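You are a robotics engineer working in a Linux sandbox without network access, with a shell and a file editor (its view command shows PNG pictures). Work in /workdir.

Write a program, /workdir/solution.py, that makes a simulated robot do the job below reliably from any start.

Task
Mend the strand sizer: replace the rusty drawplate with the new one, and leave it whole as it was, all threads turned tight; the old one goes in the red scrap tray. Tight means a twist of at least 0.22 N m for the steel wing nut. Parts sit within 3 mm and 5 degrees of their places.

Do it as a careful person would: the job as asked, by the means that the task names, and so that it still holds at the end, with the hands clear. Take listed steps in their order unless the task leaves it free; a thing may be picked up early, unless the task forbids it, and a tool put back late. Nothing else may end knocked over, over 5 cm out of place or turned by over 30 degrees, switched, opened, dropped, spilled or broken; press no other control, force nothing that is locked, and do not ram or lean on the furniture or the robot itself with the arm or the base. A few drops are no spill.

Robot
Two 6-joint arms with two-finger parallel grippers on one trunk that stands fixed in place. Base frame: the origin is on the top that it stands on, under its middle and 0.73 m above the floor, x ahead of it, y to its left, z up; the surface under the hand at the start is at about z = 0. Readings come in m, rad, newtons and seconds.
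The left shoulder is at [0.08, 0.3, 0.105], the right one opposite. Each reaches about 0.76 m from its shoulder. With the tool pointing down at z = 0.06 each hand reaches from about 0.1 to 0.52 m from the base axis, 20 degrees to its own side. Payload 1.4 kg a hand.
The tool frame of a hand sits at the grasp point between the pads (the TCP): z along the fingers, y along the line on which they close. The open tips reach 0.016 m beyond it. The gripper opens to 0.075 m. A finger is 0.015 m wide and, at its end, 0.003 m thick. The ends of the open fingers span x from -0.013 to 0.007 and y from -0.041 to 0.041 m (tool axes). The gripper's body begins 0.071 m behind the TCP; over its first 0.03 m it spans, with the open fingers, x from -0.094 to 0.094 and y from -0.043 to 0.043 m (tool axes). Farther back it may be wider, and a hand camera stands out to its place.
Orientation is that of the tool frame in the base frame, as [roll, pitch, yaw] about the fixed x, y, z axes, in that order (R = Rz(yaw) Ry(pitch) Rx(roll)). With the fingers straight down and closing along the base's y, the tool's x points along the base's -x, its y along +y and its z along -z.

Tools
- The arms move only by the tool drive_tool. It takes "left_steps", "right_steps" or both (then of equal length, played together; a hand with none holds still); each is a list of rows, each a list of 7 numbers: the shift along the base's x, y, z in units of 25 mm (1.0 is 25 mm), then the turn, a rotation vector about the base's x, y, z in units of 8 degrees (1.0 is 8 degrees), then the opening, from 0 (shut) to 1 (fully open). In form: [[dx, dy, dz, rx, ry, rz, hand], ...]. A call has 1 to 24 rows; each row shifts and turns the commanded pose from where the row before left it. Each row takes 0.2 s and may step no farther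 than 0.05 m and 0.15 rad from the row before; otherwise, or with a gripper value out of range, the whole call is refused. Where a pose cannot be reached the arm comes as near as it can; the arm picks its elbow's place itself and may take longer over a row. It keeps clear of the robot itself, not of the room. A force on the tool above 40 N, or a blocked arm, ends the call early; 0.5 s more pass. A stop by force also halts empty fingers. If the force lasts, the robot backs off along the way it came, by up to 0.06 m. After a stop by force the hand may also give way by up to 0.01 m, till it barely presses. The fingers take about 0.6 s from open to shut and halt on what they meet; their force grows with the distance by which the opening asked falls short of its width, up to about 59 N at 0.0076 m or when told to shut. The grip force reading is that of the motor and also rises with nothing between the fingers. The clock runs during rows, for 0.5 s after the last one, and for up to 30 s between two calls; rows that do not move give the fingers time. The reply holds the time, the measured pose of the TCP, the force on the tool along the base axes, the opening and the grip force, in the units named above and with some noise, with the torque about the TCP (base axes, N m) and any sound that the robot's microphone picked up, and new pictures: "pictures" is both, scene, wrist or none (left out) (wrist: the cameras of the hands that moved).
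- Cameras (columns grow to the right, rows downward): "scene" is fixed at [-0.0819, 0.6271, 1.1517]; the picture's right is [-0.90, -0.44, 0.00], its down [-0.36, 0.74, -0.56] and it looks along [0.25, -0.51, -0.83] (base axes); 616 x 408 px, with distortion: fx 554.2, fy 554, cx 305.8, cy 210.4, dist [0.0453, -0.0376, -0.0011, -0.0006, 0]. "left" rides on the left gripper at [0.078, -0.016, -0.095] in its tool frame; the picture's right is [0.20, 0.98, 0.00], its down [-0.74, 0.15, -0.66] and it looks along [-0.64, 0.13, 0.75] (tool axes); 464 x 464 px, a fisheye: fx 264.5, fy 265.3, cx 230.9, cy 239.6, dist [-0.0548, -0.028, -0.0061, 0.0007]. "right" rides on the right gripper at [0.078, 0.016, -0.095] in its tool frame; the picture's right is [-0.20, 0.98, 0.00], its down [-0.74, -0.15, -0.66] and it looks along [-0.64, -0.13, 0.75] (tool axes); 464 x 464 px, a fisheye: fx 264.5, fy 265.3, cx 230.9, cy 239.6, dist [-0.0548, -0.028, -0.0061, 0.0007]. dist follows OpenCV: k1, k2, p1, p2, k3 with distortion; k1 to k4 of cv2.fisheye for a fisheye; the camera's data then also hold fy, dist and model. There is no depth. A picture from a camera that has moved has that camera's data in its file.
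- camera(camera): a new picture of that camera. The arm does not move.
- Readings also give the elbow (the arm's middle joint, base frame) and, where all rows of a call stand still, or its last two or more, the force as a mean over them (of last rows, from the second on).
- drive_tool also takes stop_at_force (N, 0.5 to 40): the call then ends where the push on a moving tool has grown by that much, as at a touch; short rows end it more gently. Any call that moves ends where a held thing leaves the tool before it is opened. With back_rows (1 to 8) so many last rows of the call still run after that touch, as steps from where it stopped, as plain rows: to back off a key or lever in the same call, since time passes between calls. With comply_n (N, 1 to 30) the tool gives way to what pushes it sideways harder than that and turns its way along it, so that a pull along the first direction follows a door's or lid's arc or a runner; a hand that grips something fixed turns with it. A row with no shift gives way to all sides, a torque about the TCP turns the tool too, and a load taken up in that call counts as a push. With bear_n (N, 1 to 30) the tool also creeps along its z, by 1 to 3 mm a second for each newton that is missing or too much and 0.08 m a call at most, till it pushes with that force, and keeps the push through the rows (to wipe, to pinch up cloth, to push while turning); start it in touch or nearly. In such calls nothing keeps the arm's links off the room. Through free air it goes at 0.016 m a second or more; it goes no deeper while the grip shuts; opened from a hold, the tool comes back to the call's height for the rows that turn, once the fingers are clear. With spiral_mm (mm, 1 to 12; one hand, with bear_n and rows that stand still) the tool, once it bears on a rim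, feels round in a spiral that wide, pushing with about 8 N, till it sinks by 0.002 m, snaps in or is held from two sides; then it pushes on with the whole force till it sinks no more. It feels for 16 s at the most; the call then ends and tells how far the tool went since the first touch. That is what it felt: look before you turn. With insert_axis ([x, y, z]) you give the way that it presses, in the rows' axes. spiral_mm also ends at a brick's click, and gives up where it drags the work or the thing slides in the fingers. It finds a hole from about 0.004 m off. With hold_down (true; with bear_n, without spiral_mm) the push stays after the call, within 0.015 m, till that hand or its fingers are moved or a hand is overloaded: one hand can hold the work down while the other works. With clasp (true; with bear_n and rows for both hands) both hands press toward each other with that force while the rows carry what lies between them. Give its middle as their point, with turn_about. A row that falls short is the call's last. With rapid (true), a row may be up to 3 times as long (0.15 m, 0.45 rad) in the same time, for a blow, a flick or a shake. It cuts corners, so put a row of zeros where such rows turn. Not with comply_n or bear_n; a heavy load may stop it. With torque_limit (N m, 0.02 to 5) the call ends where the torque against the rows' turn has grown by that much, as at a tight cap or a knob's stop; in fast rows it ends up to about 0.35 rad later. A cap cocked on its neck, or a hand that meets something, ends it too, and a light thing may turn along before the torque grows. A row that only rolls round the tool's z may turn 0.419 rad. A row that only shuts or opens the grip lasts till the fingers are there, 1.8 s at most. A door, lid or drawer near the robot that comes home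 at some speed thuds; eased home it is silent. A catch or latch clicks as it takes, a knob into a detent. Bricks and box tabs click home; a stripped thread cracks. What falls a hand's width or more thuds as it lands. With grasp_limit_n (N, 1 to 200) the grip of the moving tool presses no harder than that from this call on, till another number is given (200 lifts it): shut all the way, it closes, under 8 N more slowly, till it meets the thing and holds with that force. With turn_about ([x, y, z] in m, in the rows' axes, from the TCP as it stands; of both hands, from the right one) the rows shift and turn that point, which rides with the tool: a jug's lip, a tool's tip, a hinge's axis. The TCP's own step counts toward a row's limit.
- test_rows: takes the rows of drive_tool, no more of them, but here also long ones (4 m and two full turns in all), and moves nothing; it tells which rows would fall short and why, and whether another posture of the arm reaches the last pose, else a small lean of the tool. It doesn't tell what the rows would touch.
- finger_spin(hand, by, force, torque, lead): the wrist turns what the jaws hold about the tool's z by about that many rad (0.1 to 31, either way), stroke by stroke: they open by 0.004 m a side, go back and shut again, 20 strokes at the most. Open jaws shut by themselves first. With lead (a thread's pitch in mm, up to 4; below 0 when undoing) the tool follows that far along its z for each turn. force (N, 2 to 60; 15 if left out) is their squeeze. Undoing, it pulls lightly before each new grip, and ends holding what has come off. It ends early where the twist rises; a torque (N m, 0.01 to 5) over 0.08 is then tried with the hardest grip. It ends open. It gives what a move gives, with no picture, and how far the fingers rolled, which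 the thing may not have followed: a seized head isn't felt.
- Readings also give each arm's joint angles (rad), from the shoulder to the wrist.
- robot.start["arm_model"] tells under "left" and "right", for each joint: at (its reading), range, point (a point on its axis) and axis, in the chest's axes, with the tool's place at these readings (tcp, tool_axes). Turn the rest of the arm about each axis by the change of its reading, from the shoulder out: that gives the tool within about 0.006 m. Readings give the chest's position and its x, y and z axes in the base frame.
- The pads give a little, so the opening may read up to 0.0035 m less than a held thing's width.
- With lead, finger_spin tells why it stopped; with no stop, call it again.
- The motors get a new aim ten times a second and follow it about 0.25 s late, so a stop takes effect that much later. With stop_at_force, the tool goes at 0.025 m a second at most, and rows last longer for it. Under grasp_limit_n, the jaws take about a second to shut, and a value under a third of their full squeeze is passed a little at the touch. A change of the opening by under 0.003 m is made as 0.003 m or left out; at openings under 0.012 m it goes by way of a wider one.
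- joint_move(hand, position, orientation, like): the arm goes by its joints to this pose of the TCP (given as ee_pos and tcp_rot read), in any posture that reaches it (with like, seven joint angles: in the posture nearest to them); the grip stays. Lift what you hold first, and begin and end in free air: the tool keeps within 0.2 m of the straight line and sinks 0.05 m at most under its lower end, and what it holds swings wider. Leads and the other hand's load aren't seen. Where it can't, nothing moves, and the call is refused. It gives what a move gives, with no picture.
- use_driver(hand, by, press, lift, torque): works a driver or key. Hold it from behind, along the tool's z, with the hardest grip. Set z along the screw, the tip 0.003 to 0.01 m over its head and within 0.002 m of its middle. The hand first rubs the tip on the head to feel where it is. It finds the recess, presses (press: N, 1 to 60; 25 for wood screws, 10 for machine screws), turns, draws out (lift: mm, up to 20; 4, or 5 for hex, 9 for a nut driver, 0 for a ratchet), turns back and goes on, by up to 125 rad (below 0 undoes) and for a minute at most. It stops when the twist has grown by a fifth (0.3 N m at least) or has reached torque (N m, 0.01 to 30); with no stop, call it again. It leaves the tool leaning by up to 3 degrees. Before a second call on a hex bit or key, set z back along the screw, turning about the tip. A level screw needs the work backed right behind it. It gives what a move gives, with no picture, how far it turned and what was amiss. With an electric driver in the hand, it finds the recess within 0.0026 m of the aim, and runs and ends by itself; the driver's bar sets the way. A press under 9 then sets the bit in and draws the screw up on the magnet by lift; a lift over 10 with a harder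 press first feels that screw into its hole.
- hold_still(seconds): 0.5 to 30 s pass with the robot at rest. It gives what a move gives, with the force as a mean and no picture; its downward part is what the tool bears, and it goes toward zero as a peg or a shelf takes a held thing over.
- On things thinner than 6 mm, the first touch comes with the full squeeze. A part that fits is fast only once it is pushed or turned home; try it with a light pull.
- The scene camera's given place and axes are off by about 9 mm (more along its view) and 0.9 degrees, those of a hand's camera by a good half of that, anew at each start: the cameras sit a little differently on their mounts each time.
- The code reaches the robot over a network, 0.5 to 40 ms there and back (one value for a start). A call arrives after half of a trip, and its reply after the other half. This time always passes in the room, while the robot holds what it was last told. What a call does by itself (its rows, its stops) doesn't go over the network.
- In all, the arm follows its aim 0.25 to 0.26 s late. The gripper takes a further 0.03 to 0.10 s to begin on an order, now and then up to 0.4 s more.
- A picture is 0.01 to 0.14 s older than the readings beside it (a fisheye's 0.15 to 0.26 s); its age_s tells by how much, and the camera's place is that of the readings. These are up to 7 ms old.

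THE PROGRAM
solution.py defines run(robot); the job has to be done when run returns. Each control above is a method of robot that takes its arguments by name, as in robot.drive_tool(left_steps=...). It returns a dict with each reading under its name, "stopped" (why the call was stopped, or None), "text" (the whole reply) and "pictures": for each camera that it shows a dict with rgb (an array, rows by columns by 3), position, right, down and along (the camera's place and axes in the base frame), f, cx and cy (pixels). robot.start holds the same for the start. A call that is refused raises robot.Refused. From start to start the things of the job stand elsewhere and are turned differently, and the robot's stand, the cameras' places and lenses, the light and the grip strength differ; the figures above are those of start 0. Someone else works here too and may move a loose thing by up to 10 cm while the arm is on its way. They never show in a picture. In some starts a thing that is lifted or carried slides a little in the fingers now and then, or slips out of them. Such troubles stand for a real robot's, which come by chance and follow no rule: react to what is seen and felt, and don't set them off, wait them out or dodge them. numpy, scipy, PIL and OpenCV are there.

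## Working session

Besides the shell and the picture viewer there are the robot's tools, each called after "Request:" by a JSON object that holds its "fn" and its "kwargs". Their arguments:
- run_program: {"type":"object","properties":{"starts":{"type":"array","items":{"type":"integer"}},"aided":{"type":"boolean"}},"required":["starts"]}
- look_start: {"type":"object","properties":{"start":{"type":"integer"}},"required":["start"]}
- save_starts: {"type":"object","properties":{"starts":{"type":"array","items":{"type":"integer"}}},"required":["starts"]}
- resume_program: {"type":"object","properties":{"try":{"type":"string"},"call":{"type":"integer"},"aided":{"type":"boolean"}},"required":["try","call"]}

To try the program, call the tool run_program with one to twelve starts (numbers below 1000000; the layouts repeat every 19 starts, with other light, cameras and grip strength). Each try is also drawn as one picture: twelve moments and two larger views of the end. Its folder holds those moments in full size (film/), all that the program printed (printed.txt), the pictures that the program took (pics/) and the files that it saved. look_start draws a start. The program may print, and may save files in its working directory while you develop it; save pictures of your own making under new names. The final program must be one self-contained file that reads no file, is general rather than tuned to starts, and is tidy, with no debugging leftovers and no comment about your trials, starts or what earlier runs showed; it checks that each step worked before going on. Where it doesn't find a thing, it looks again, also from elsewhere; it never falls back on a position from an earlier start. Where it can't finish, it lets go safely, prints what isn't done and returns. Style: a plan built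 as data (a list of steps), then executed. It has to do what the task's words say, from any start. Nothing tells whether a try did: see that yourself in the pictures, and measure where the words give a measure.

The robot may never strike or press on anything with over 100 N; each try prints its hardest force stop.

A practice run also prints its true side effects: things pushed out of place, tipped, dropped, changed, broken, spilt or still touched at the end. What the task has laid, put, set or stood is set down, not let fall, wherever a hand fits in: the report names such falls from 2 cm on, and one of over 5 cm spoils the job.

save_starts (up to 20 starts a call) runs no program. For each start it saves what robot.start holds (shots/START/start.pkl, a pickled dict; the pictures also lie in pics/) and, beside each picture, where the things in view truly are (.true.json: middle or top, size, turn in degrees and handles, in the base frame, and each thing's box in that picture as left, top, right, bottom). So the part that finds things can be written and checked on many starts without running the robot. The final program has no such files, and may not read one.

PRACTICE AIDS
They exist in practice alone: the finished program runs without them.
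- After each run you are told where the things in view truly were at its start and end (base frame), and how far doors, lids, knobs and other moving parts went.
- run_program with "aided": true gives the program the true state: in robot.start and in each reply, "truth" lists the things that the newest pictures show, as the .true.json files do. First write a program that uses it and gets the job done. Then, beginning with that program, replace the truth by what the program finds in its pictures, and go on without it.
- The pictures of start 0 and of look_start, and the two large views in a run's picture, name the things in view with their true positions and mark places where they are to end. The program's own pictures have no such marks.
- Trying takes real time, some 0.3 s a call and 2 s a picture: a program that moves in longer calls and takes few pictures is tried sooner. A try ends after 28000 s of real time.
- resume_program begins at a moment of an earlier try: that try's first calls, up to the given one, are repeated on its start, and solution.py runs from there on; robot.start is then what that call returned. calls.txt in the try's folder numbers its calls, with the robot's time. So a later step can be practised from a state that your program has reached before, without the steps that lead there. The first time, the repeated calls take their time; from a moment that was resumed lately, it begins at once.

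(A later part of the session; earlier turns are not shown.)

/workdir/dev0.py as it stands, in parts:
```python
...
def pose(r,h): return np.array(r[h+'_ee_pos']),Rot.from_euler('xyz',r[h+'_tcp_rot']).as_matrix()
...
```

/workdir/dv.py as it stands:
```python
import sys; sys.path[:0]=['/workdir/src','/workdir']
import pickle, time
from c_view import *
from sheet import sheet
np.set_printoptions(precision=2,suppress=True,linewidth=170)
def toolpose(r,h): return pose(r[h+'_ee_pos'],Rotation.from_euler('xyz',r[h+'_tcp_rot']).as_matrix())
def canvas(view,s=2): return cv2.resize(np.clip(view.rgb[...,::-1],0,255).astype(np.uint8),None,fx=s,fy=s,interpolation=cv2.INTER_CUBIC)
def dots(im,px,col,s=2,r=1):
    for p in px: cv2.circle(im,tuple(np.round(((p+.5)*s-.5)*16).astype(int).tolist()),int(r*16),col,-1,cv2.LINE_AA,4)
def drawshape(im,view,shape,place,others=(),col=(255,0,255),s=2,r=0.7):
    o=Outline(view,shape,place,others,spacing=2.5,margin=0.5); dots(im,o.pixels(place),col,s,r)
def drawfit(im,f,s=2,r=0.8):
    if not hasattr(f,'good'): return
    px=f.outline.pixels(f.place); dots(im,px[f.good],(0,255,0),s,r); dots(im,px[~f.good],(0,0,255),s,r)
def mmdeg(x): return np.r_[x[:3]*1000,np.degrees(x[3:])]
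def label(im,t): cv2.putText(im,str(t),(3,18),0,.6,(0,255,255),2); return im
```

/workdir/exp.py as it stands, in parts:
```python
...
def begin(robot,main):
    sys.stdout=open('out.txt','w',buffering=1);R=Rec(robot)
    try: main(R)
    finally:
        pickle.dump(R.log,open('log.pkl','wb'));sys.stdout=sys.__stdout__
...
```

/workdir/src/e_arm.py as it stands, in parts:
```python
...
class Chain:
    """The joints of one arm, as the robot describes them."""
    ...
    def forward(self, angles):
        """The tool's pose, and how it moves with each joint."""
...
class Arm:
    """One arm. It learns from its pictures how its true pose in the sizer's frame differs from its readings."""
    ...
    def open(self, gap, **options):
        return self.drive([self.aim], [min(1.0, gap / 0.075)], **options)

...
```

```bash
cd /workdir; cat src/d_things.py src/e_arm.py exp.py
```

```text
from c_view import *  # dev


# ---------------------------------------------------------------- the things of the job (mm)
# The sizer's frame serves as the room's: its origin is on the bench under the sizer's middle, y runs along the
# clamp bar to the left, z up. A loose part's origin is the middle of its underside.

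STUD_Y, STUD_TOP, POST_TOP, BED = 74 * MM, 125 * MM, 80 * MM, 24 * MM
TIP = 15.5 * MM


def bevelled(x, y, zs, bevel):
    return box(both(x), both(y), (zs[0] + bevel, zs[1] - bevel)) + box(both(x - bevel), both(y - bevel), zs)


def raised(pieces, y, z):
    return [(np.add(corners, (0, y, z)), colour) for corners, colour in pieces]


FRAME = [(box(both(44.8), both(124.9), (1.5, 22.2)), "wood")]
FRAME += [(box(both(16.8), (47 * s, 91.7 * s), (22.2, 80)), "wood") for s in (-1, 1)]
STUDS = [(drum(4, (80, 125), 74 * s, 12), "steel") for s in (-1, 1)]
BAR = [(box(both(16.9), both(91.8), (0, 15.5)), "green")]
COLLAR = [(drum(10.7, (0, 14)), "brass")]
WING = [(8, 1), (14, 2.5), (24.5, 15), (24.5, 20), (21.5, 23), (14, 22), (8, 12)]
NUT = [(drum(9.5, (0, 12)), "steel")]
NUT += [([(r * s, y, z) for r, z in WING for y in both(1.7)], "steel") for s in (-1, 1)]
OLD_PLATE, NEW_PLATE = ([(box(both(1.5), both(55), (0, 55)), colour)] for colour in ("rust", "steel"))


def fingers(gap):
    """The two fingers in the tool's frame, from their cross-sections (z, x from, x to, y from, y to)."""
    sections = [(15.4, -6.7, 5.1, 0, 2.9), (-10.7, -29.2, 5.1, 0.6, 7.35), (-54.4, -61.6, 5.5, 3.6, 25.1)]
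    pieces = []
    for side in (-1, 1):
        cuts = [box((a, b), side * (gap / MM / 2 + np.array([c, d])), (z,)) for z, a, b, c, d in sections]
        pieces += [(cuts[0] + cuts[1], "black"), (cuts[1] + cuts[2], "black")]
    return Shape(*pieces)


PALM = Shape((box((-90, 15), both(75), (-130, -50)), "black"))
from d_things import *  # dev


# ---------------------------------------------------------------- the arms

class Trouble(Exception):
    """A step did not come out as it should."""


class Chain:
    """The joints of one arm, as the robot describes them."""

    USED = [0, 1, 3, 4, 5, 6]

    def __init__(self, model, chest):
        self.zero, self.range = (np.array(model[key])[self.USED] for key in ("at", "range"))
        self.points = carry(chest, np.array(model["point"])[self.USED])
        self.axes = unit(np.array(model["axis"])[self.USED] @ chest[:3, :3].T)
        self.tool = chest @ pose(model["tcp"], Rotation.from_matrix(np.transpose(model["tool_axes"])).as_matrix())

    def forward(self, angles):
        """The tool's pose, and how it moves with each joint."""
        frame, axes, points = np.eye(4), [], []
        for turn, axis, point in zip(rot(self.axes * (angles - self.zero)[:, None]), self.axes, self.points):
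            axes.append(frame[:3, :3] @ axis)
            points.append(carry(frame, point))
            frame = frame @ pose(point - turn @ point, turn)
        frame = frame @ self.tool
        return frame, np.hstack([np.cross(axes, frame[:3, 3] - points), axes]).T

    def inverse(self, goal, angles):
        for _ in range(40):
            frame, rates = self.forward(angles)
            miss = np.r_[goal[:3, 3] - frame[:3, 3], rotvec(goal[:3, :3] @ frame[:3, :3].T)]
            if abs(miss).max() < 2e-5:
                return angles
            step = np.linalg.solve(rates.T @ rates + 1e-6 * np.eye(6), rates.T @ miss)
            angles = angles + step * min(1, 0.4 / abs(step).max())
        return None

    def leeway(self, angles):
        return -1.0 if angles is None else min((angles - self.range[:, 0]).min(), (self.range[:, 1] - angles).min())


class Arm:
    """One arm. It learns from its pictures how its true pose in the sizer's frame differs from its readings."""

    STAND, OFFSET, SAG, MOUNT, PLAY = slice(0, 6), slice(6, 12), slice(12, 15), slice(15, 21), slice(21, 27)
    PLAY_SIZE = np.array([0.15, 0.12, 0.2, 0.3, 0.3, 0.3]) * DEG

    def __init__(self, robot, side, sizer, sizer_doubt):
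        start = robot.start
        self.robot, self.side, self.stand = robot, side, inv(sizer)
        self.chain = Chain(start["arm_model"][side], pose(start["chest position"], np.transpose(start["chest axes"])))
        self.state = np.zeros(27)
        self.state[self.SAG] = 0.0, 0.09, 0.0
        self.doubt = np.diag(np.r_[np.zeros(6), np.full(6, 2 * DEG), np.full(3, 0.05), np.full(3, 4.5 * MM),
                                   np.full(3, 0.35 * DEG), self.PLAY_SIZE] ** 2)
        self.doubt[self.STAND, self.STAND] = sizer_doubt
        self.angles = np.array(start[side + "_joint angles"])[Chain.USED]
        self.take(start)
        self.aim, self.grip = self.reading, 1.0
        self.mount = inv(self.reading) @ View(start["pictures"][side]).read

    # ---- where the hand is

    def take(self, reply):
        """Note the readings of a reply."""
        side = self.side
        self.reply = reply
        self.reading = pose(reply[side + "_ee_pos"], Rotation.from_euler("xyz", reply[side + "_tcp_rot"]).as_matrix())
        self.gap = reply[side + "_finger_gap"]
        self.force = self.stand[:3, :3] @ reply[side + "_wrist_force"]
        self.torque = self.stand[:3, :3] @ reply[side + "_ft_torque"]
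        rough = np.array(reply[side + "_joint angles"])[Chain.USED]
        exact = self.chain.inverse(self.reading, rough)
        angles = rough if exact is None else exact
        kept = np.ones(27)
        kept[self.PLAY] = np.exp(-abs(angles - self.angles) / 0.25 - 0.02)
        self.state, self.doubt = kept * self.state, np.outer(kept, kept) * self.doubt
        self.doubt[self.PLAY, self.PLAY] += np.diag((1 - kept[self.PLAY] ** 2) * self.PLAY_SIZE ** 2)
        self.angles = angles

    def bend(self, state, angles):
        """How far the joints truly are from their readings."""
        levers = -self.chain.forward(angles)[1][2, 1:4]
        return state[self.OFFSET] + state[self.PLAY] + np.r_[0, state[self.SAG] * (levers - 0.15), 0, 0]

    def tool_at(self, state, angles):
        return motion(state[self.STAND]) @ self.stand @ self.chain.forward(angles + self.bend(state, angles))[0]

    def camera_at(self, state):
        return self.tool_at(state, self.angles) @ motion(state[self.MOUNT]) @ self.mount

    def hand_at(self, state):
        """The tool's pose in the camera's frame."""
        return inv(motion(state[self.MOUNT]) @ self.mount)

    tool = property(lambda self: self.tool_at(self.state, self.angles))
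    camera = property(lambda self: self.camera_at(self.state))
    hand = property(lambda self: self.hand_at(self.state))
    shoulder = property(lambda self: carry(motion(self.state[self.STAND]) @ self.stand, self.chain.points[0]))

    def rates(self, predict, state):
        back = inv(predict(state))
        return np.column_stack([six_of(back @ predict(state + d)) for d in np.eye(27) * 1e-5]) / 1e-5

    def expect(self, predict):
        """A pose that follows from the state, and its doubt."""
        rates = self.rates(predict, self.state)
        return predict(self.state), rates @ self.doubt @ rates.T + spread(0.1 * MM, 0.03 * DEG)

    def learn(self, predict, fit):
        """Correct the state by a pose that was measured in a picture."""
        noise = np.linalg.inv(fit.info + np.linalg.inv(spread(0.1, 1.0))) + spread(0.1 * MM, 0.03 * DEG)
        state = self.state
        for _ in range(3):
            rates = self.rates(predict, state)
            gain = self.doubt @ rates.T @ np.linalg.inv(rates @ self.doubt @ rates.T + noise)
            state = self.state + gain @ (six_of(inv(predict(state)) @ fit.place) + rates @ (state - self.state))
        doubt = self.doubt - gain @ rates @ self.doubt
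        self.state, self.doubt = state, (doubt + doubt.T) / 2

    # ---- moving

    def azimuth(self, point):
        return heading(np.asarray(point) - self.shoulder)

    def solve(self, goal):
        """The joint readings at which the tool truly has this pose, or None."""
        azimuth = self.azimuth(goal[:3, 3]) - heading(self.stand[:3, 0])
        roll = wrap(heading(-goal[:3, 0]) - self.azimuth(goal[:3, 3]))
        seed = np.array([azimuth * np.sign(self.chain.axes[0, 2]), 0.1, 1.7, 1.2, np.pi / 2,
                         roll * np.sign(self.chain.axes[5, 2])])
        true = self.chain.inverse(inv(motion(self.state[self.STAND]) @ self.stand) @ goal, seed)
        return None if true is None else true - self.bend(self.state, true - self.bend(self.state, true))

    def reaches(self, goal, margin=0.02):
        return self.chain.leeway(self.solve(goal)) >= margin

    def aim_for(self, goal):
        angles = self.solve(goal)
        if self.chain.leeway(angles) < 0:
            raise Trouble(f"the {self.side} arm does not reach a pose")
        return self.chain.forward(angles)[0]

    @staticmethod
    def row(before, after, grip):
        return [*((after[:3, 3] - before[:3, 3]) / 0.025), *(rotvec(after @ inv(before)) / (8 * DEG)), float(grip)]

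    def drive(self, aims, grips=None, picture=False, **options):
        """Play commanded poses, one a row. Tells why the call stopped, or None."""
        grips = grips or [self.grip] * len(aims)
        for first in range(0, len(aims), 24):
            part = [self.aim, *aims[first:first + 24]]
            rows = [self.row(*step) for step in zip(part, part[1:], grips[first:first + 24])]
            shots = {"pictures": "wrist"} if picture and first + 24 >= len(aims) else {}
            self.take(self.robot.drive_tool(**{self.side + "_steps": rows}, **shots, **options))
            self.grip = rows[-1][6]
            cut = self.reply["stopped"] or "out of reach" in self.reply["text"]
            self.aim = self.reading if cut else part[-1]
            if cut:
                return self.reply["stopped"] or "out of reach"
        return None

    def line(self, start, end, stride):
        """Commanded poses on the straight way between two."""
        shift, turn = end[:3, 3] - start[:3, 3], rotvec(end @ inv(start))
        count = max(1, int(np.ceil(max(np.linalg.norm(shift) / stride, np.linalg.norm(turn) / 0.145))))
        return [pose(start[:3, 3] + shift * t, rot(turn * t) @ start[:3, :3]) for t in np.arange(1, count + 1) / count]

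    def move(self, *goals, stride=0.035, **options):
        aims = [self.aim]
        for goal in goals:
            aims += self.line(aims[-1], self.aim_for(goal), stride)
        return self.drive(aims[1:], **options)

    def open(self, gap, **options):
        return self.drive([self.aim], [min(1.0, gap / 0.075)], **options)

    def picture(self):
        return View(self.robot.camera(camera=self.side)["pictures"][self.side])


def downward(at, yaw, lean=0.0, toward=0.0):
    """A tool pose with the fingers down and the camera looking along `yaw`; the fingers may lean `toward` a heading."""
    tilt = rot(lean * np.array([np.sin(toward), -np.cos(toward), 0]))
    return pose(at, tilt @ rot(EZ * yaw) @ np.diag([-1.0, 1, -1]))
from dv import *
from e_arm import *
import os
class Rec:
    """wraps the robot, logs the calls"""
    def __init__(s,robot): s.robot=robot;s.start=robot.start;s.Refused=robot.Refused;s.log=[('start',{},robot.start)];s.truth=robot.start.get('truth')
    def __getattr__(s,n):
        def f(**k):
            r=getattr(s.robot,n)(**k);s.log.append((n,k,r))
            if r.get('truth'): s.truth=r['truth']
            ex=[l for l in r['text'].split('\n') if l and not l.startswith(('left_','right_','chest','clock','right joints','left joints','stops so','taken'))]
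            if ex: print('   !',len(s.log)-1,ex)
            return r
        return f
def begin(robot,main):
    sys.stdout=open('out.txt','w',buffering=1);R=Rec(robot)
    try: main(R)
    finally:
        pickle.dump(R.log,open('log.pkl','wb'));sys.stdout=sys.__stdout__
def tr(R,name): return [(t['centre'],t['yaw'],t['tilt']) for t in R.truth if t['name']==name]
def calib_fingers(arm,v):
    H,d=arm.expect(arm.hand_at);S=fingers(arm.gap)
    f=Fit(v,S,search(v,S,H,d,[(PALM,H)],tries=400),d,[(PALM,H)]);arm.learn(arm.hand_at,f);print('fingers',round(f.match,2),mmdeg(arm.state[arm.MOUNT]))
def locate(arm,v,S,others=(),wide=False,name=None):
    pred=lambda s: inv(arm.camera_at(s));P,d=arm.expect(pred);before=arm.tool
    oth=lambda P:[(fingers(arm.gap),arm.hand),(PALM,arm.hand)]+[(s,P@p) for s,p in others]
    P1=search(v,S,P,d,oth(P)) if wide else P
    f=Fit(v,S,P1,d,oth(P1));arm.learn(pred,f)
    print('  locate',round(f.match,2),f.count,'jump',np.r_[(arm.tool-before)[:3,3]*1000,np.degrees(rotvec(arm.tool@inv(before)))])
    if name:
        im=canvas(v);drawfit(im,f)
        for s,p in others: drawshape(im,v,s,f.place@p,oth(f.place)[:2],r=.5)
        cv2.imwrite(name+'.png',im)
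    return f
def err(arm,goal): return np.r_[(arm.tool-goal)[:3,3]*1000,np.degrees(rotvec(arm.tool@inv(goal)))]
def lag(arm): return np.r_[(arm.reading-arm.aim)[:3,3]*1000,np.degrees(rotvec(arm.reading@inv(arm.aim)))]
WHOLE=Shape(*FRAME,*raised(OLD_PLATE,0,24),*raised(BAR,0,80),*raised(COLLAR,74,96),*raised(COLLAR,-74,96))
NUTS=Shape(*NUT)
def save_state(name,*arms):
    pickle.dump([{k:v for k,v in a.__dict__.items() if k not in('robot','reply')} for a in arms],open('/workdir/tmp/'+name+'.pkl','wb'))
def load_state(name,R):
    out=[]
    for d in pickle.load(open('/workdir/tmp/'+name+'.pkl','rb')):
        a=Arm.__new__(Arm);a.__dict__.update(d);a.robot=R
        if a.side+'_ee_pos' in R.start: a.take(R.start)
        out.append(a)
    return out
def rolled(start,a,rise=0):
    n=int(np.ceil(abs(a)/.41));return [shifted(start@spin(-a*(i+1)/n),EZ*rise*(i+1)/n) for i in range(n)]
```

```bash
cd /workdir; cat > tmp/a.py <<'E'
import pickle,numpy as np
L=pickle.load(open('runs/008_start3/log.pkl','rb'))
cmd=np.array(L[0][2]['right_ee_pos'])
for i,(n,k,r) in enumerate(L):
    if n=='drive_tool':
        rows=np.array(k['right_steps']);cmd=cmd+rows[:,:3].sum(0)*.025
        print(i,len(rows),np.round(cmd*1000,1),np.round(np.array(r['right_ee_pos'])*1000,1),r['right_wrist_force'],r['clock'])
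print(L[20][2]['text'])
print(np.round(L[20][1]['right_steps'],4))
E
python3 tmp/a.py; cat runs/008_start3/calls.txt | tail -5 | cut -c1-300
```

```text
1 10 [201.2 -98.6 198. ] [ 200.8 -100.6  198.6] [-0.8, -0.7, -2.2] 2.8
3 7 [ 228.2 -106.3  167.2] [ 229.3 -106.7  167.7] [1.8, 0.9, 1.7] 6.3
5 22 [ 227.5 -107.3  164.5] [ 228.7 -106.3  164.7] [-1.3, -1.5, -1.2] 12.4
7 6 [ 228.3 -108.5  165.1] [ 228.6 -108.   165.8] [0.1, 0.2, -0.6] 15.2
8 1 [ 228.3 -108.5  165.1] [ 228.8 -107.6  165.8] [-0.9, 0.0, 0.3] 16.1
9 3 [ 228.  -108.4  140.1] [ 228.8 -108.1  140.6] [0.6, 1.2, 1.6] 17.3
11 2 [ 229.9 -108.8  129.2] [ 230.8 -107.7  129.9] [0.4, -0.1, 0.3] 18.4
12 2 [ 229.9 -108.8  129.2] [ 230.3 -108.1  129.4] [-1.0, 0.2, 0.5] 19.7
13 3 [ 229.9 -108.8  129.2] [ 228.4 -107.2  129.7] [-1.9, 0.7, 2.4] 20.8
14 20 [ 229.3 -107.2  130. ] [ 228.6 -107.2  131.9] [0.1, -0.1, 3.8] 26.3
15 20 [ 229.3 -107.1  130.7] [ 228.9 -107.5  131.7] [-1.8, 0.2, 1.3] 31.8
16 20 [ 229.3 -107.1  131.3] [ 229.7 -108.   131.9] [-1.2, 0.4, 4.7] 37.3
17 20 [ 229.2 -107.1  131.9] [ 229.2 -107.6  132.3] [-1.3, 0.8, 3.1] 42.9
18 20 [ 229.2 -107.1  132.5] [ 229.2 -107.8  131.8] [-0.8, 0.9, 4.4] 48.5
19 20 [ 229.2 -107.1  133.1] [ 229.7 -108.1  131.7] [-1.5, 0.6, 2.4] 54.2
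20 20 [ 229.2 -107.1  133.8] [ 228.9 -107.6  131.8] [-0.2, 1.6, 5.6] 59.9
21 20 [ 229.2 -107.1  134.4] [ 229.3 -108.   131.6] [-1.9, -0.8, 2.6] 65.6
22 20 [ 229.2 -107.1  135. ] [ 229.1 -107.8  131.6] [-0.9, 1.0, 3.4] 71.1
23 3 [ 229.2 -107.1  141. ] [ 228.3 -106.8  133.1] [0.5, -3.3, -11.7] 72.2
24 1 [ 229.2 -107.1  135. ] [ 228.1 -106.9  132.1] [0.9, 1.7, 3.1] 72.9
25 20 [ 229.1 -107.   135.6] [ 229.1 -107.9  131.8] [-1.1, 1.6, 4.6] 78.8
26 3 [ 229.1 -107.   141.6] [ 228.7 -107.4  133.8] [0.4, -1.6, -10.7] 80.4
27 1 [ 229.1 -107.   135.6] [ 229.2 -108.   132.7] [0.0, 0.8, 8.4] 81.2
28 20 [ 229.1 -107.   136.3] [ 228.8 -107.5  131.4] [-0.4, 1.2, 1.8] 86.9
29 3 [ 229.1 -107.   142.3] [ 228.4 -107.3  133. ] [0.1, -1.8, -11.1] 88.0
30 1 [ 229.1 -107.   136.3] [ 228.9 -107.5  132.2] [0.4, 1.1, 5.5] 88.8
31 20 [ 229.1 -107.   136.9] [ 229.4 -107.9  132. ] [-2.0, -1.1, 3.3] 94.3
32 3 [ 229.1 -107.   142.9] [ 229.3 -107.5  135.2] [-0.1, 0.0, -2.0] 95.4
33 1 [ 229.1 -107.   136.9] [ 229.5 -107.9  132. ] [0.2, 1.2, 4.4] 96.2
34 20 [ 229.1 -107.   137.5] [ 229.6 -108.   131.2] [-1.7, 0.9, 3.9] 102.0
35 3 [ 229.1 -107.   143.5] [ 229.6 -107.1  136.5] [-0.2, -0.3, -1.0] 103.1
36 1 [ 229.1 -107.   137.5] [ 228.8 -107.3  131.4] [0.3, 0.4, 4.0] 103.8
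37 20 [ 229.  -106.9  138.1] [240.3 -91.2 131. ] [0.4, 1.0, 1.2] 109.4
38 3 [ 229.  -106.9  144.1] [238.7 -93.1 137.9] [-1.3, -1.1, -1.2] 110.5
39 1 [ 229.  -106.9  138.1] [240.  -92.6 131.6] [0.4, 0.6, 1.1] 111.2
clock: 59.9
left_ee_pos: [0.3992, 0.2976, 0.1208]
left_tcp_rot: [-3.138, 0.005, 3.141]
left_wrist_force: [-0.3, -0.7, 0.6]
left_ft_torque: [-0.03, 0.02, -0.02]
left_finger_gap: 0.0749
left_finger_force: 0.2
left_joint angles: [0.005, 0.431, 0.0, 1.316, 1.391, 1.567, 0.005]
left_elbow: [0.19, 0.2991, 0.3451]
right_ee_pos: [0.2289, -0.1076, 0.1318]
right_tcp_rot: [-3.133, 0.035, -0.696]
right_wrist_force: [-0.2, 1.6, 5.6]
right_ft_torque: [-0.05, 0.08, -0.08]
right_finger_gap: 0.0178
right_finger_force: 13.4
right_joint angles: [1.0, -0.063, 0.0, 1.855, 1.337, 1.538, -1.445]
right_elbow: [0.0621, -0.2968, 0.3692]
right joints allow a turn about the tool's z of: [3.84, -0.524]
chest position: [0.0002, -0.0, 0.1052]
chest axes: [[1.0, 0.0, 0.0], [0.0, 1.0, 0.0], [0.0, 0.0, 1.0]]
[[ 0.0000e+00  0.0000e+00  0.0000e+00  0.0000e+00  0.0000e+00  0.0000e+00
   8.5000e-01]
 [-2.6000e-03 -7.5000e-03  1.3400e-02 -5.0400e-02  7.2700e-02 -2.8109e+00
   8.5000e-01]
 [-2.6000e-03 -7.5000e-03  1.3400e-02 -4.6700e-02  7.4500e-02 -2.8110e+00
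   8.5000e-01]
 [-2.6000e-03 -7.5000e-03  1.3400e-02 -4.3000e-02  7.6200e-02 -2.8110e+00
   8.5000e-01]
 [-2.6000e-03 -7.5000e-03  1.3400e-02 -3.9400e-02  7.7900e-02 -2.8110e+00
   8.5000e-01]
 [-2.6000e-03 -7.5000e-03  1.3400e-02 -3.5700e-02  7.9600e-02 -2.8110e+00
   8.5000e-01]
 [-2.6000e-03 -7.5000e-03  1.3400e-02 -3.2000e-02  8.1300e-02 -2.8110e+00
   8.5000e-01]
 [-2.6000e-03 -7.5000e-03  1.3400e-02 -2.8400e-02  8.3000e-02 -2.8110e+00
   8.5000e-01]
 [-2.6000e-03 -7.5000e-03  1.3400e-02 -2.4700e-02  8.4800e-02 -2.8109e+00
   8.5000e-01]
 [ 0.0000e+00  0.0000e+00  0.0000e+00  0.0000e+00  0.0000e+00  0.0000e+00
   8.5000e-01]
 [ 0.0000e+00  0.0000e+00  0.0000e+00  0.0000e+00  0.0000e+00  0.0000e+00
   3.0670e-01]
 [ 0.0000e+00  0.0000e+00  0.0000e+00  0.0000e+00  0.0000e+00  0.0000e+00
   2.0670e-01]
 [ 2.5000e-03  7.6000e-03 -1.0300e-02  2.4700e-02 -8.4700e-02  2.8110e+00
   2.0670e-01]
 [ 2.5000e-03  7.6000e-03 -1.0300e-02  2.8400e-02 -8.3000e-02  2.8110e+00
   2.0670e-01]
 [ 2.5000e-03  7.6000e-03 -1.0300e-02  3.2100e-02 -8.1300e-02  2.8110e+00
   2.0670e-01]
 [ 2.5000e-03  7.6000e-03 -1.0300e-02  3.5800e-02 -7.9600e-02  2.8110e+00
   2.0670e-01]
 [ 2.5000e-03  7.6000e-03 -1.0300e-02  3.9500e-02 -7.7900e-02  2.8110e+00
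   2.0670e-01]
 [ 2.5000e-03  7.6000e-03 -1.0300e-02  4.3200e-02 -7.6200e-02  2.8110e+00
   2.0670e-01]
 [ 2.5000e-03  7.6000e-03 -1.0300e-02  4.6800e-02 -7.4500e-02  2.8110e+00
   2.0670e-01]
 [ 2.5000e-03  7.6000e-03 -1.0300e-02  5.0500e-02 -7.2800e-02  2.8109e+00
   2.0670e-01]]
35 103.1 s drive_tool
36 103.8 s drive_tool
37 109.4 s drive_tool
38 110.5 s drive_tool
39 111.2 s drive_tool
```

View /workdir/runs/008_start3/film.png

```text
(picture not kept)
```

```bash
cd /workdir; cat > tmp/a.py <<'E'
import pickle,numpy as np,sys
sys.path.insert(0,'/workdir')
from exp import *
np.set_printoptions(suppress=True,linewidth=160)
L=pickle.load(open('runs/008_start3/log.pkl','rb'))
for i in (34,37):
    print(np.round(L[i][1]['right_steps'],4)[[0,1,8,9,10,11,12,19]]);print(L[i][2]['text'])
m=L[0][2]['arm_model']['right']
for k,v in m.items(): print(k,np.round(v,4))
for i,(n,k,r) in enumerate(L):
    if n=='drive_tool': print(i,r['right_joint angles'],r['right_tcp_rot'],r['right_finger_gap'])
E
python3 tmp/a.py
```

```text
[[ 0.    0.    0.    0.    0.    0.    0.85]
 [-0.   -0.01  0.01 -0.05  0.07 -2.81  0.85]
 [-0.   -0.01  0.01 -0.03  0.09 -2.81  0.85]
 [ 0.    0.    0.    0.   -0.    0.    0.85]
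 [ 0.    0.    0.    0.    0.    0.    0.31]
 [ 0.    0.    0.    0.    0.    0.    0.21]
 [ 0.    0.01 -0.01  0.03 -0.09  2.81  0.21]
 [ 0.    0.01 -0.01  0.05 -0.07  2.81  0.21]]
clock: 102.0
left_ee_pos: [0.3992, 0.2976, 0.1208]
left_tcp_rot: [-3.138, 0.005, 3.141]
left_wrist_force: [0.3, -0.6, 0.0]
left_ft_torque: [0.0, 0.04, -0.02]
left_finger_gap: 0.0749
left_finger_force: 0.0
left_joint angles: [0.005, 0.431, 0.0, 1.316, 1.391, 1.567, 0.005]
left_elbow: [0.19, 0.2991, 0.3451]
right_ee_pos: [0.2296, -0.108, 0.1312]
right_tcp_rot: [-3.136, 0.037, -0.696]
right_wrist_force: [-1.7, 0.9, 3.9]
right_ft_torque: [0.05, -0.1, -0.05]
right_finger_gap: 0.0178
right_finger_force: 15.1
right_joint angles: [0.995, -0.059, 0.0, 1.854, 1.339, 1.536, -1.45]
right_elbow: [0.0621, -0.2959, 0.369]
right joints allow a turn about the tool's z of: [3.84, -0.524]
chest position: [0.0002, -0.0, 0.1052]
chest axes: [[1.0, 0.0, 0.0], [0.0, 1.0, 0.0], [0.0, 0.0, 1.0]]
[[ 0.    0.    0.    0.    0.    0.    0.85]
 [-0.   -0.01  0.01 -0.05  0.07 -2.81  0.85]
 [-0.   -0.01  0.01 -0.03  0.09 -2.81  0.85]
 [ 0.    0.    0.   -0.   -0.    0.    0.85]
 [ 0.    0.    0.    0.    0.    0.    0.31]
 [ 0.    0.    0.    0.    0.    0.    0.21]
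 [ 0.    0.01 -0.01  0.03 -0.09  2.81  0.21]
 [ 0.    0.01 -0.01  0.05 -0.07  2.81  0.21]]
clock: 109.4
left_ee_pos: [0.3992, 0.2976, 0.1208]
left_tcp_rot: [-3.138, 0.005, 3.141]
left_wrist_force: [-1.0, -0.1, -0.2]
left_ft_torque: [0.02, -0.01, -0.03]
left_finger_gap: 0.0749
left_finger_force: 0.0
left_joint angles: [0.005, 0.431, 0.0, 1.316, 1.391, 1.567, 0.005]
left_elbow: [0.19, 0.2991, 0.3451]
right_ee_pos: [0.2403, -0.0912, 0.131]
right_tcp_rot: [-3.128, 0.103, -1.684]
right_wrist_force: [0.4, 1.0, 1.2]
right_ft_torque: [0.02, -0.01, 0.0]
right_finger_gap: 0.0149
right_finger_force: 0.1
right_joint angles: [0.916, 0.068, 0.0, 1.717, 1.262, 1.531, -0.539]
right_elbow: [0.0829, -0.2702, 0.3681]
right joints allow a turn about the tool's z of: [2.793, -1.571]
chest position: [0.0002, -0.0, 0.1052]
chest axes: [[1.0, 0.0, 0.0], [0.0, 1.0, 0.0], [0.0, 0.0, 1.0]]
stopped in row 18 (right hand): the held thing left the tool; the commanded pose is now the measured one
at [0.   0.44 0.   1.27 1.43 1.57 0.  ]
range [[-2.58  3.02]
 [-1.54  2.06]
 [ 0.    0.  ]
 [ 0.03  3.05]
 [-1.54  1.54]
 [ 0.03  3.11]
 [-2.06  2.06]]
point [[ 0.06 -0.3  -0.04]
 [ 0.08 -0.3   0.  ]
 [ 0.08 -0.3   0.  ]
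 [ 0.19 -0.3   0.24]
 [ 0.44 -0.3   0.27]
 [ 0.48 -0.3   0.19]
 [ 0.44 -0.3   0.16]]
axis [[ 0.  0.  1.]
 [-0.  1.  0.]
 [ 0.  0.  0.]
 [-0.  1.  0.]
 [-0.  1.  0.]
 [-1. -0. -0.]
 [ 0.  0. -1.]]Traceback (most recent call last):
  File "/workdir/tmp/a.py", line 9, in <module>
    for k,v in m.items(): print(k,np.round(v,4))
                                  ~~~~~~~~^^^^^
    return _wrapfunc(a, 'round', decimals=decimals, out=out)
    return _wrapit(obj, method, *args, **kwds)
    result = getattr(arr, method)(*args, **kwds)
numpy._core._exceptions._UFuncOutputCastingError: Cannot cast ufunc 'multiply' output from dtype('float64') to dtype('bool') with casting rule 'same_kind'
```

```bash
cd /workdir; cat > tmp/a.py <<'E'
import pickle,numpy as np,sys
sys.path.insert(0,'/workdir')
from exp import *
np.set_printoptions(suppress=True,linewidth=160,precision=4)
L=pickle.load(open('runs/008_start3/log.pkl','rb'))
m=L[0][2]['arm_model']['right']
for k,v in m.items(): print(k,v)
class R: start=L[0][2]
A=Arm(R,'right',pose([.23,-.04,0]),np.eye(6)*1e-6)
for i,(n,k,r) in enumerate(L):
    if n=='drive_tool':
        q=np.array(r['right_joint angles'])[Chain.USED]
        print(i,r['right_joint angles'],r['right_tcp_rot'],r['right_finger_gap'],(A.chain.forward(q)[0][:3,3]-r['right_ee_pos'])*1000)
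E
python3 tmp/a.py
```

```text
at [0.00454, 0.43511, 0.0, 1.26938, 1.43414, 1.56748, 0.00419]
range [[-2.58309, 3.01942], [-1.53589, 2.05949], [0.0, 0.0], [0.03491, 3.05433], [-1.53589, 1.53589], [0.03491, 3.10669], [-2.05949, 2.05949]]
point [[0.06, -0.3, -0.0409], [0.08, -0.2999, 0.0], [0.08, -0.2999, 0.0], [0.1913, -0.2994, 0.2394], [0.4421, -0.2982, 0.2662], [0.4818, -0.2981, 0.1923], [0.4424, -0.2981, 0.1569]]
axis [[0.0, 0.0, 1.0], [-0.0046, 1.0, 0.0], [0.0, 0.0, 0.0], [-0.0046, 1.0, 0.0], [-0.0046, 1.0, 0.0], [-1.0, -0.0046, -0.0029], [0.0029, 0.0032, -1.0]]
slides [False, False, False, False, False, False, False]
tcp [0.3988, -0.2977, 0.0258]
tool_axes [[-1.0, -0.0003, -0.0029], [-0.0003, 1.0, 0.0032], [0.0029, 0.0032, -1.0]]
1 [0.843, -0.185, 0.0, 1.695, 1.363, 1.569, 0.661] [2.974, 0.21, -2.977] 0.0749 [ 0.3861 -0.0917  0.0383]
3 [0.663, -0.035, 0.0, 1.695, 1.475, 1.541, 1.354] [3.128, -0.028, 2.45] 0.0749 [ 0.2069 -0.3006  0.2931]
5 [0.998, -0.038, 0.0, 1.698, 1.478, 1.529, -1.442] [3.138, 0.042, -0.703] 0.0749 [0.2266 0.3779 0.2837]
7 [0.941, 0.065, 0.0, 1.593, 1.475, 1.539, -0.695] [3.124, 0.028, -1.508] 0.0749 [ 0.0869  0.3989 -0.0847]
8 [0.939, 0.066, 0.0, 1.59, 1.477, 1.539, -0.689] [3.123, 0.026, -1.512] 0.035 [ 0.1179 -0.2043  0.4015]
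9 [0.937, 0.058, 0.0, 1.7, 1.377, 1.539, -0.684] [3.12, 0.024, -1.52] 0.035 [0.3283 0.0087 0.2237]
11 [0.932, 0.061, 0.0, 1.738, 1.333, 1.539, -0.682] [3.123, 0.026, -1.527] 0.035 [0.3009 0.2431 0.4464]
12 [0.932, 0.059, 0.0, 1.744, 1.332, 1.538, -0.682] [3.121, 0.026, -1.527] 0.0182 [-0.0731 -0.2536  0.0436]
13 [0.997, -0.063, 0.0, 1.861, 1.33, 1.531, -1.447] [-3.134, 0.042, -0.696] 0.0182 [ 0.4246 -0.0187  0.327 ]
14 [1.002, -0.059, 0.0, 1.852, 1.339, 1.539, -1.438] [-3.136, 0.031, -0.7] 0.0182 [ 0.1694 -0.1501 -0.2383]
15 [1.002, -0.058, 0.0, 1.852, 1.34, 1.541, -1.442] [-3.138, 0.03, -0.698] 0.0175 [ 0.1488 -0.0778 -0.1901]
16 [0.997, -0.058, 0.0, 1.848, 1.342, 1.539, -1.443] [-3.138, 0.033, -0.702] 0.0175 [0.308  0.1813 0.5348]
17 [1.0, -0.056, 0.0, 1.847, 1.346, 1.539, -1.445] [-3.14, 0.033, -0.698] 0.0175 [-0.0779 -0.2114 -0.0677]
18 [0.998, -0.063, 0.0, 1.855, 1.337, 1.538, -1.442] [-3.133, 0.035, -0.7] 0.0175 [ 0.131  -0.2811  0.0033]
19 [0.997, -0.058, 0.0, 1.85, 1.342, 1.539, -1.442] [-3.138, 0.032, -0.701] 0.0178 [ 0.0228 -0.1497  0.2374]
20 [1.0, -0.063, 0.0, 1.855, 1.337, 1.538, -1.445] [-3.133, 0.035, -0.696] 0.0178 [ 0.1316 -0.0422  0.0044]
21 [1.0, -0.059, 0.0, 1.852, 1.34, 1.541, -1.449] [-3.138, 0.032, -0.693] 0.0178 [0.3164 0.2982 0.1444]
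22 [0.995, -0.058, 0.0, 1.848, 1.342, 1.532, -1.442] [-3.138, 0.04, -0.704] 0.0175 [0.2803 0.2489 0.5709]
23 [0.998, -0.051, 0.0, 1.836, 1.354, 1.529, -1.447] [3.138, 0.042, -0.698] 0.0178 [0.2871 0.3003 0.3505]
24 [1.0, -0.058, 0.0, 1.847, 1.344, 1.532, -1.445] [-3.138, 0.038, -0.695] 0.0175 [0.2672 0.0854 0.327 ]
25 [0.998, -0.065, 0.0, 1.855, 1.337, 1.536, -1.449] [-3.131, 0.035, -0.694] 0.0178 [0.1186 0.1922 0.3964]
26 [0.997, -0.058, 0.0, 1.841, 1.351, 1.532, -1.45] [-3.138, 0.04, -0.694] 0.0178 [0.2353 0.0138 0.1441]
27 [0.995, -0.065, 0.0, 1.85, 1.34, 1.532, -1.45] [-3.133, 0.04, -0.696] 0.0178 [0.3086 0.5662 0.6047]
28 [0.997, -0.058, 0.0, 1.85, 1.342, 1.534, -1.449] [-3.14, 0.038, -0.697] 0.0178 [ 0.4176 -0.0579  0.3491]
29 [0.997, -0.054, 0.0, 1.84, 1.353, 1.531, -1.449] [3.14, 0.04, -0.696] 0.0178 [ 0.293  -0.1421  0.2302]
30 [0.995, -0.063, 0.0, 1.852, 1.34, 1.531, -1.449] [-3.133, 0.042, -0.696] 0.0175 [ 0.2131 -0.2251  0.0996]
31 [0.998, -0.061, 0.0, 1.852, 1.34, 1.538, -1.449] [-3.136, 0.035, -0.696] 0.0178 [0.1498 0.0873 0.0959]
32 [0.998, -0.061, 0.0, 1.84, 1.353, 1.538, -1.454] [-3.134, 0.035, -0.69] 0.0178 [ 0.2166 -0.4124 -0.0742]
33 [0.997, -0.066, 0.0, 1.857, 1.335, 1.536, -1.452] [-3.129, 0.037, -0.691] 0.0178 [-0.0138  0.1106 -0.0732]
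34 [0.995, -0.059, 0.0, 1.854, 1.339, 1.536, -1.45] [-3.136, 0.037, -0.696] 0.0178 [ 0.1751 -0.2556 -0.1475]
35 [0.997, -0.059, 0.0, 1.831, 1.358, 1.534, -1.452] [-3.135, 0.037, -0.693] 0.0178 [0.0046 0.1119 0.2648]
36 [0.998, -0.059, 0.0, 1.852, 1.34, 1.532, -1.45] [-3.138, 0.039, -0.693] 0.0178 [-0.0378  0.1129  0.0037]
37 [0.916, 0.068, 0.0, 1.717, 1.262, 1.531, -0.539] [-3.128, 0.103, -1.684] 0.0149 [ 0.1639 -0.1599  0.6148]
38 [0.916, 0.068, 0.0, 1.691, 1.295, 1.531, -0.539] [-3.131, 0.094, -1.684] 0.0149 [0.5706 0.1858 0.3775]
39 [0.915, 0.066, 0.0, 1.717, 1.265, 1.532, -0.541] [-3.128, 0.1, -1.682] 0.0149 [0.4133 0.3254 0.5867]
```

```bash
cd /workdir
cat > solution.py <<'E'
import sys; sys.path.insert(0,'/workdir')
from exp import *
def main(R):
    def go(rows,**k):
        r=R.drive_tool(right_steps=rows,**k);print(np.round(np.array(r['right_ee_pos'])*1000,1),np.round(np.degrees(r['right_tcp_rot']),1),r['right_wrist_force'],r['right_ft_torque'],r['stopped'],r['clock']);return r
    go([[0,0,0,0,0,0,1]])
    print('tiny shifts .004 x 24 x 3')
    for i in range(3): go([[0,0.004,0,0,0,0,1]]*24)
    print('shifts .014 x 24 x 2 (8.4 each; 6 if rounded)')
    for i in range(2): go([[0,-0.014,0,0,0,0,1]]*24)
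    print('rolls with shift .014 (8.4)')
    for i in range(2): go([[0,0.014,0,0,0,2.8*s,1] for s in [1]*4+[-1]*8+[1]*8+[-1]*4])
    print('torque stops in mid roll')
    go([[0,0,0,0,0,2.8,1]]*4)
    for tl in (.02,.05,.1):
        go([[0,0,0,0,0,-2.8,1]]*4,torque_limit=tl)
        go([[0,0,0,0,0,2.8,1]]*4,torque_limit=tl)
def run(robot): begin(robot,main)
E
```

```text
(no output)
```

Request:
{"fn": "run_program", "kwargs": {"starts": [3]}}

```text
start 3: the program ran to its end; ended at 49 s after 15 calls; force stops 0; side effects: none; picture: runs/009_start3/film.png
truly, at the start (base frame, m): new drawplate middle [0.23, -0.29, 0.034], turned -90.0 degrees; green clamp bar middle [0.23, -0.04, 0.088], turned -90.0 degrees; brass collar middle [0.23, 0.034, 0.103], turned -90.0 degrees; brass collar middle [0.23, -0.114, 0.103], turned -90.0 degrees; steel wing nut middle [0.23, 0.034, 0.122], turned -90.0 degrees; steel wing nut middle [0.23, -0.114, 0.122], turned -90.0 degrees; rusty drawplate middle [0.23, -0.04, 0.052], turned -90.0 degrees; sizer scrap top [0.25, 0.22, 0.004], turned -90.0 degrees; red scrap tray middle [0.25, 0.22, 0.015], turned -90.0 degrees; leaflet middle [0.49, -0.01, 0.133], turned -89.0 degrees; narrow key stave middle [0.335, 0.72, 0.073], turned 180.0 degrees
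truly, at the end (base frame, m): new drawplate middle [0.23, -0.29, 0.034], turned -90.0 degrees; green clamp bar middle [0.23, -0.04, 0.088], turned -90.0 degrees; brass collar middle [0.23, 0.034, 0.103], turned -90.0 degrees; brass collar middle [0.23, -0.114, 0.103], turned -90.0 degrees; steel wing nut middle [0.23, 0.034, 0.122], turned -90.0 degrees; steel wing nut middle [0.23, -0.114, 0.122], turned -90.0 degrees; rusty drawplate middle [0.23, -0.04, 0.052], turned -90.0 degrees; sizer scrap top [0.25, 0.22, 0.004], turned -90.0 degrees; red scrap tray middle [0.25, 0.22, 0.015], turned -90.0 degrees; leaflet middle [0.49, -0.01, 0.133], turned -89.0 degrees; narrow key stave middle [0.335, 0.72, 0.073], turned 180.0 degrees
```

```bash
cd /workdir; cat $(ls -d runs/* | tail -1)/out.txt
```

```text
[ 398.8 -297.7  130.7] [ 179.8    0.2 -180. ] [-0.1, -0.3, 0.9] [-0.01, -0.01, -0.01] None 0.8
tiny shifts .004 x 24 x 3
[ 399.6 -295.5  131.4] [ 179.8    0.3 -179.9] [-1.8, 0.2, -1.1] [-0.02, -0.02, 0.02] None 6.1
[ 398.9 -293.6  130.3] [ 179.8    0.2 -179.9] [-0.7, -1.1, -0.5] [-0.01, 0.0, 0.02] None 11.4
[ 398.6 -291.6  130.4] [ 179.8    0.1 -179.9] [1.0, -0.7, -0.1] [-0.01, -0.01, -0.03] None 16.7
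shifts .014 x 24 x 2 (8.4 each; 6 if rounded)
[ 398.3 -300.1  130.3] [179.8   0.  179.9] [-1.3, 0.1, -1.0] [0.0, 0.02, 0.02] None 22.0
[ 399.  -309.5  130.5] [179.9   0.2 179.9] [-0.1, 0.7, -0.2] [-0.01, -0.03, 0.03] None 27.3
rolls with shift .014 (8.4)
[ 400.  -300.2  130.8] [ 179.9    0.3 -179.8] [0.7, -0.3, 0.8] [-0.01, 0.03, 0.03] None 32.6
[ 399.8 -289.7  131.6] [-180.     0.3 -180. ] [-1.3, -0.6, -0.6] [0.02, -0.01, 0.03] None 37.9
torque stops in mid roll
[ 397.6 -290.5  130.8] [179.6   0.1 -90.7] [1.7, -0.2, 0.2] [0.04, 0.04, -0.04] None 39.2
[ 398.7 -290.5  130.7] [ 179.9    0.4 -179.9] [-1.4, 0.4, -0.6] [0.0, 0.02, 0.03] None 41.0
[ 398.2 -290.8  129.8] [179.7   0.3 -90.7] [0.9, -0.1, -0.1] [0.02, -0.01, -0.02] None 42.8
[ 398.2 -290.5  130.7] [ 179.8    0.5 -179.7] [-1.2, -0.3, 0.0] [0.01, 0.01, 0.03] None 44.5
[ 398.  -290.7  130.5] [179.5   0.1 -90.4] [2.1, 0.6, 1.1] [0.01, 0.05, 0.0] None 46.2
[ 399.1 -290.4  131.3] [ 179.8    0.4 -179.9] [1.1, 0.0, 1.6] [0.04, 0.0, 0.02] None 47.5
[ 397.9 -290.4  130.3] [179.4   0.1 -90.6] [1.9, 0.1, 0.7] [0.01, 0.0, -0.01] None 48.8
```

```bash
cd /workdir; cat > solution.py <<'E'
import sys; sys.path.insert(0,'/workdir')
from exp import *
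def main(R):
    def go(rows,**k):
        r=R.drive_tool(right_steps=rows,**k);print(np.round(np.array(r['right_ee_pos'])*1000,1),np.round(np.degrees(r['right_tcp_rot']),1),r['right_wrist_force'],r['right_ft_torque'],r['stopped'],r['clock'],r['right_finger_gap']);return r
    L=pickle.load(open('/workdir/runs/008_start3/log.pkl','rb'))
    rows=[list(map(float,r)) for r in L[20][1]['right_steps']]
    print(R.start['right_ee_pos'])
    go([[0,0,1.2,0,0,0,1]])
    go(rows[:10]);go(rows[10:])
    for i in range(5): go(rows)
    go(rows[:10]);go(rows[10:])
def run(robot): begin(robot,main)
E
```

```text
(no output)
```

Request:
{"fn": "resume_program", "kwargs": {"try": "008_start3", "call": 13, "aided": true}}

```text
start 3: the program ran to its end; ended at 62 s after 10 calls; force stops 0; side effects: none; picture: runs/010_start3/film.png
truly, at the start (base frame, m): new drawplate middle [0.23, -0.29, 0.034], turned -90.0 degrees; green clamp bar middle [0.23, -0.04, 0.088], turned -90.0 degrees; brass collar middle [0.23, 0.034, 0.103], turned -90.0 degrees; brass collar middle [0.23, -0.114, 0.103], turned -90.0 degrees; steel wing nut middle [0.23, 0.034, 0.122], turned -90.0 degrees; steel wing nut middle [0.23, -0.114, 0.122], turned -90.0 degrees; rusty drawplate middle [0.23, -0.04, 0.052], turned -90.0 degrees; sizer scrap top [0.25, 0.22, 0.004], turned -90.0 degrees; red scrap tray middle [0.25, 0.22, 0.015], turned -90.0 degrees; leaflet middle [0.49, -0.01, 0.133], turned -89.0 degrees; narrow key stave middle [0.335, 0.72, 0.073], turned 180.0 degrees
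truly, at the end (base frame, m): new drawplate middle [0.23, -0.29, 0.034], turned -90.0 degrees; green clamp bar middle [0.23, -0.04, 0.088], turned -90.0 degrees; brass collar middle [0.23, 0.034, 0.103], turned -90.0 degrees; brass collar middle [0.23, -0.114, 0.103], turned -90.0 degrees; steel wing nut middle [0.23, 0.034, 0.122], turned -90.0 degrees; steel wing nut middle [0.23, -0.114, 0.122], turned -43.0 degrees; rusty drawplate middle [0.23, -0.04, 0.052], turned -90.0 degrees; sizer scrap top [0.25, 0.22, 0.004], turned -90.0 degrees; red scrap tray middle [0.25, 0.22, 0.015], turned -90.0 degrees; leaflet middle [0.49, -0.01, 0.133], turned -89.0 degrees; narrow key stave middle [0.335, 0.72, 0.073], turned 180.0 degrees
```

```bash
cd /workdir; ls runs; cat $(ls -d runs/* | tail -1)/out.txt; head -20 runs/008_start3/calls.txt
```

```text
002_start1
003_start3
004_start12
004_start3
005_start13
006_start13
007_start3
008_start3
009_start3
010_start3
[0.2283, -0.1071, 0.1298]
[ 229.3 -106.9  158.7] [-179.4    2.3  -39.7] [-0.9, -0.3, -1.2] [0.01, 0.02, 0.0] None 22.1 0.0749
[ 229.3 -110.   161.8] [178.9  -1.8 140.8] [-0.9, -0.6, -0.3] [-0.02, 0.0, 0.01] None 24.8 0.064
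[ 230.4 -107.3  159.4] [-179.3    1.8  -39.5] [1.5, 0.9, 2.1] [0.01, 0.0, 0.03] None 27.8 0.0155
[ 230.3 -108.5  160.3] [-179.3    1.8  -39.6] [0.3, 0.4, 0.7] [0.0, 0.0, -0.01] None 33.3 0.0152
[ 232.  -107.8  160.9] [-179.4    1.9  -39.7] [1.0, 1.6, 0.3] [-0.02, -0.04, 0.01] None 38.9 0.0155
[ 231.6 -108.8  160.6] [-179.5    1.9  -39.6] [1.2, 1.3, 1.3] [0.06, -0.02, 0.0] None 44.8 0.0158
[ 230.8 -107.6  160.3] [-179.4    1.9  -39.7] [0.5, 0.6, 0.8] [0.01, 0.01, -0.01] None 50.5 0.0158
[ 231.5 -107.9  160.7] [-179.6    1.9  -39.8] [0.2, 0.2, -0.2] [0.03, 0.03, -0.04] None 56.1 0.0155
[ 230.2 -110.2  162.5] [179.   -1.6 140.3] [-0.1, 1.0, 0.9] [-0.01, 0.03, -0.01] None 59.0 0.0644
[ 230.6 -107.2  160.3] [-179.4    1.8  -39.5] [1.5, 1.0, 0.8] [0.03, 0.01, -0.01] None 61.7 0.0155
1 2.8 s drive_tool
2 2.8 s camera
3 6.3 s drive_tool
4 6.3 s camera
5 12.4 s drive_tool
6 12.4 s camera
7 15.2 s drive_tool
8 16.1 s drive_tool
9 17.3 s drive_tool
10 17.3 s camera
11 18.4 s drive_tool
12 19.7 s drive_tool
13 20.8 s drive_tool
14 26.3 s drive_tool
15 31.8 s drive_tool
16 37.3 s drive_tool
17 42.9 s drive_tool
18 48.5 s drive_tool
19 54.2 s drive_tool
20 59.9 s drive_tool
```

```bash
cd /workdir; cat > solution.py <<'E'
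import sys; sys.path.insert(0,'/workdir')
from exp import *
def main(R):
    def go(rows,**k):
        r=R.drive_tool(right_steps=rows,**k);print(np.round(np.array(r['right_ee_pos'])*1000,1),np.round(np.degrees(r['right_tcp_rot']),1),r['right_wrist_force'],r['right_ft_torque'],r['stopped'],r['clock'],r['right_finger_gap']);return r
    L=pickle.load(open('/workdir/runs/008_start3/log.pkl','rb'))
    rows=[list(map(float,r)) for r in L[20][1]['right_steps']]
    go([[0,0,0,0,0,0,1]]);go([[0,0,1.0,0,0,0,1]])
    print('a')
    for i in range(8): go([[0,0,.025,0,0,0,1]])
    go([[0,0,-.2,0,0,0,1]])
    print('b')
    for i in range(8): go([[0,0,.107,0,0,0,1],[0,0,-.082,0,0,0,1]])
    go([[0,0,-.2,0,0,0,1]])
    print('d')
    for i in range(8): go([[0,0,0,0,0,0,.85],[0,0,.107,0,0,0,.85],[0,0,0,0,0,0,.2],[0,0,-.082,0,0,0,.2]])
    go([[0,0,-.2,0,0,0,1]])
    print('c')
    for i in range(8): go([r[:6]+[1] for r in rows[1:9]+rows[12:]])
def run(robot): begin(robot,main)
E
```

```text
(no output)
```

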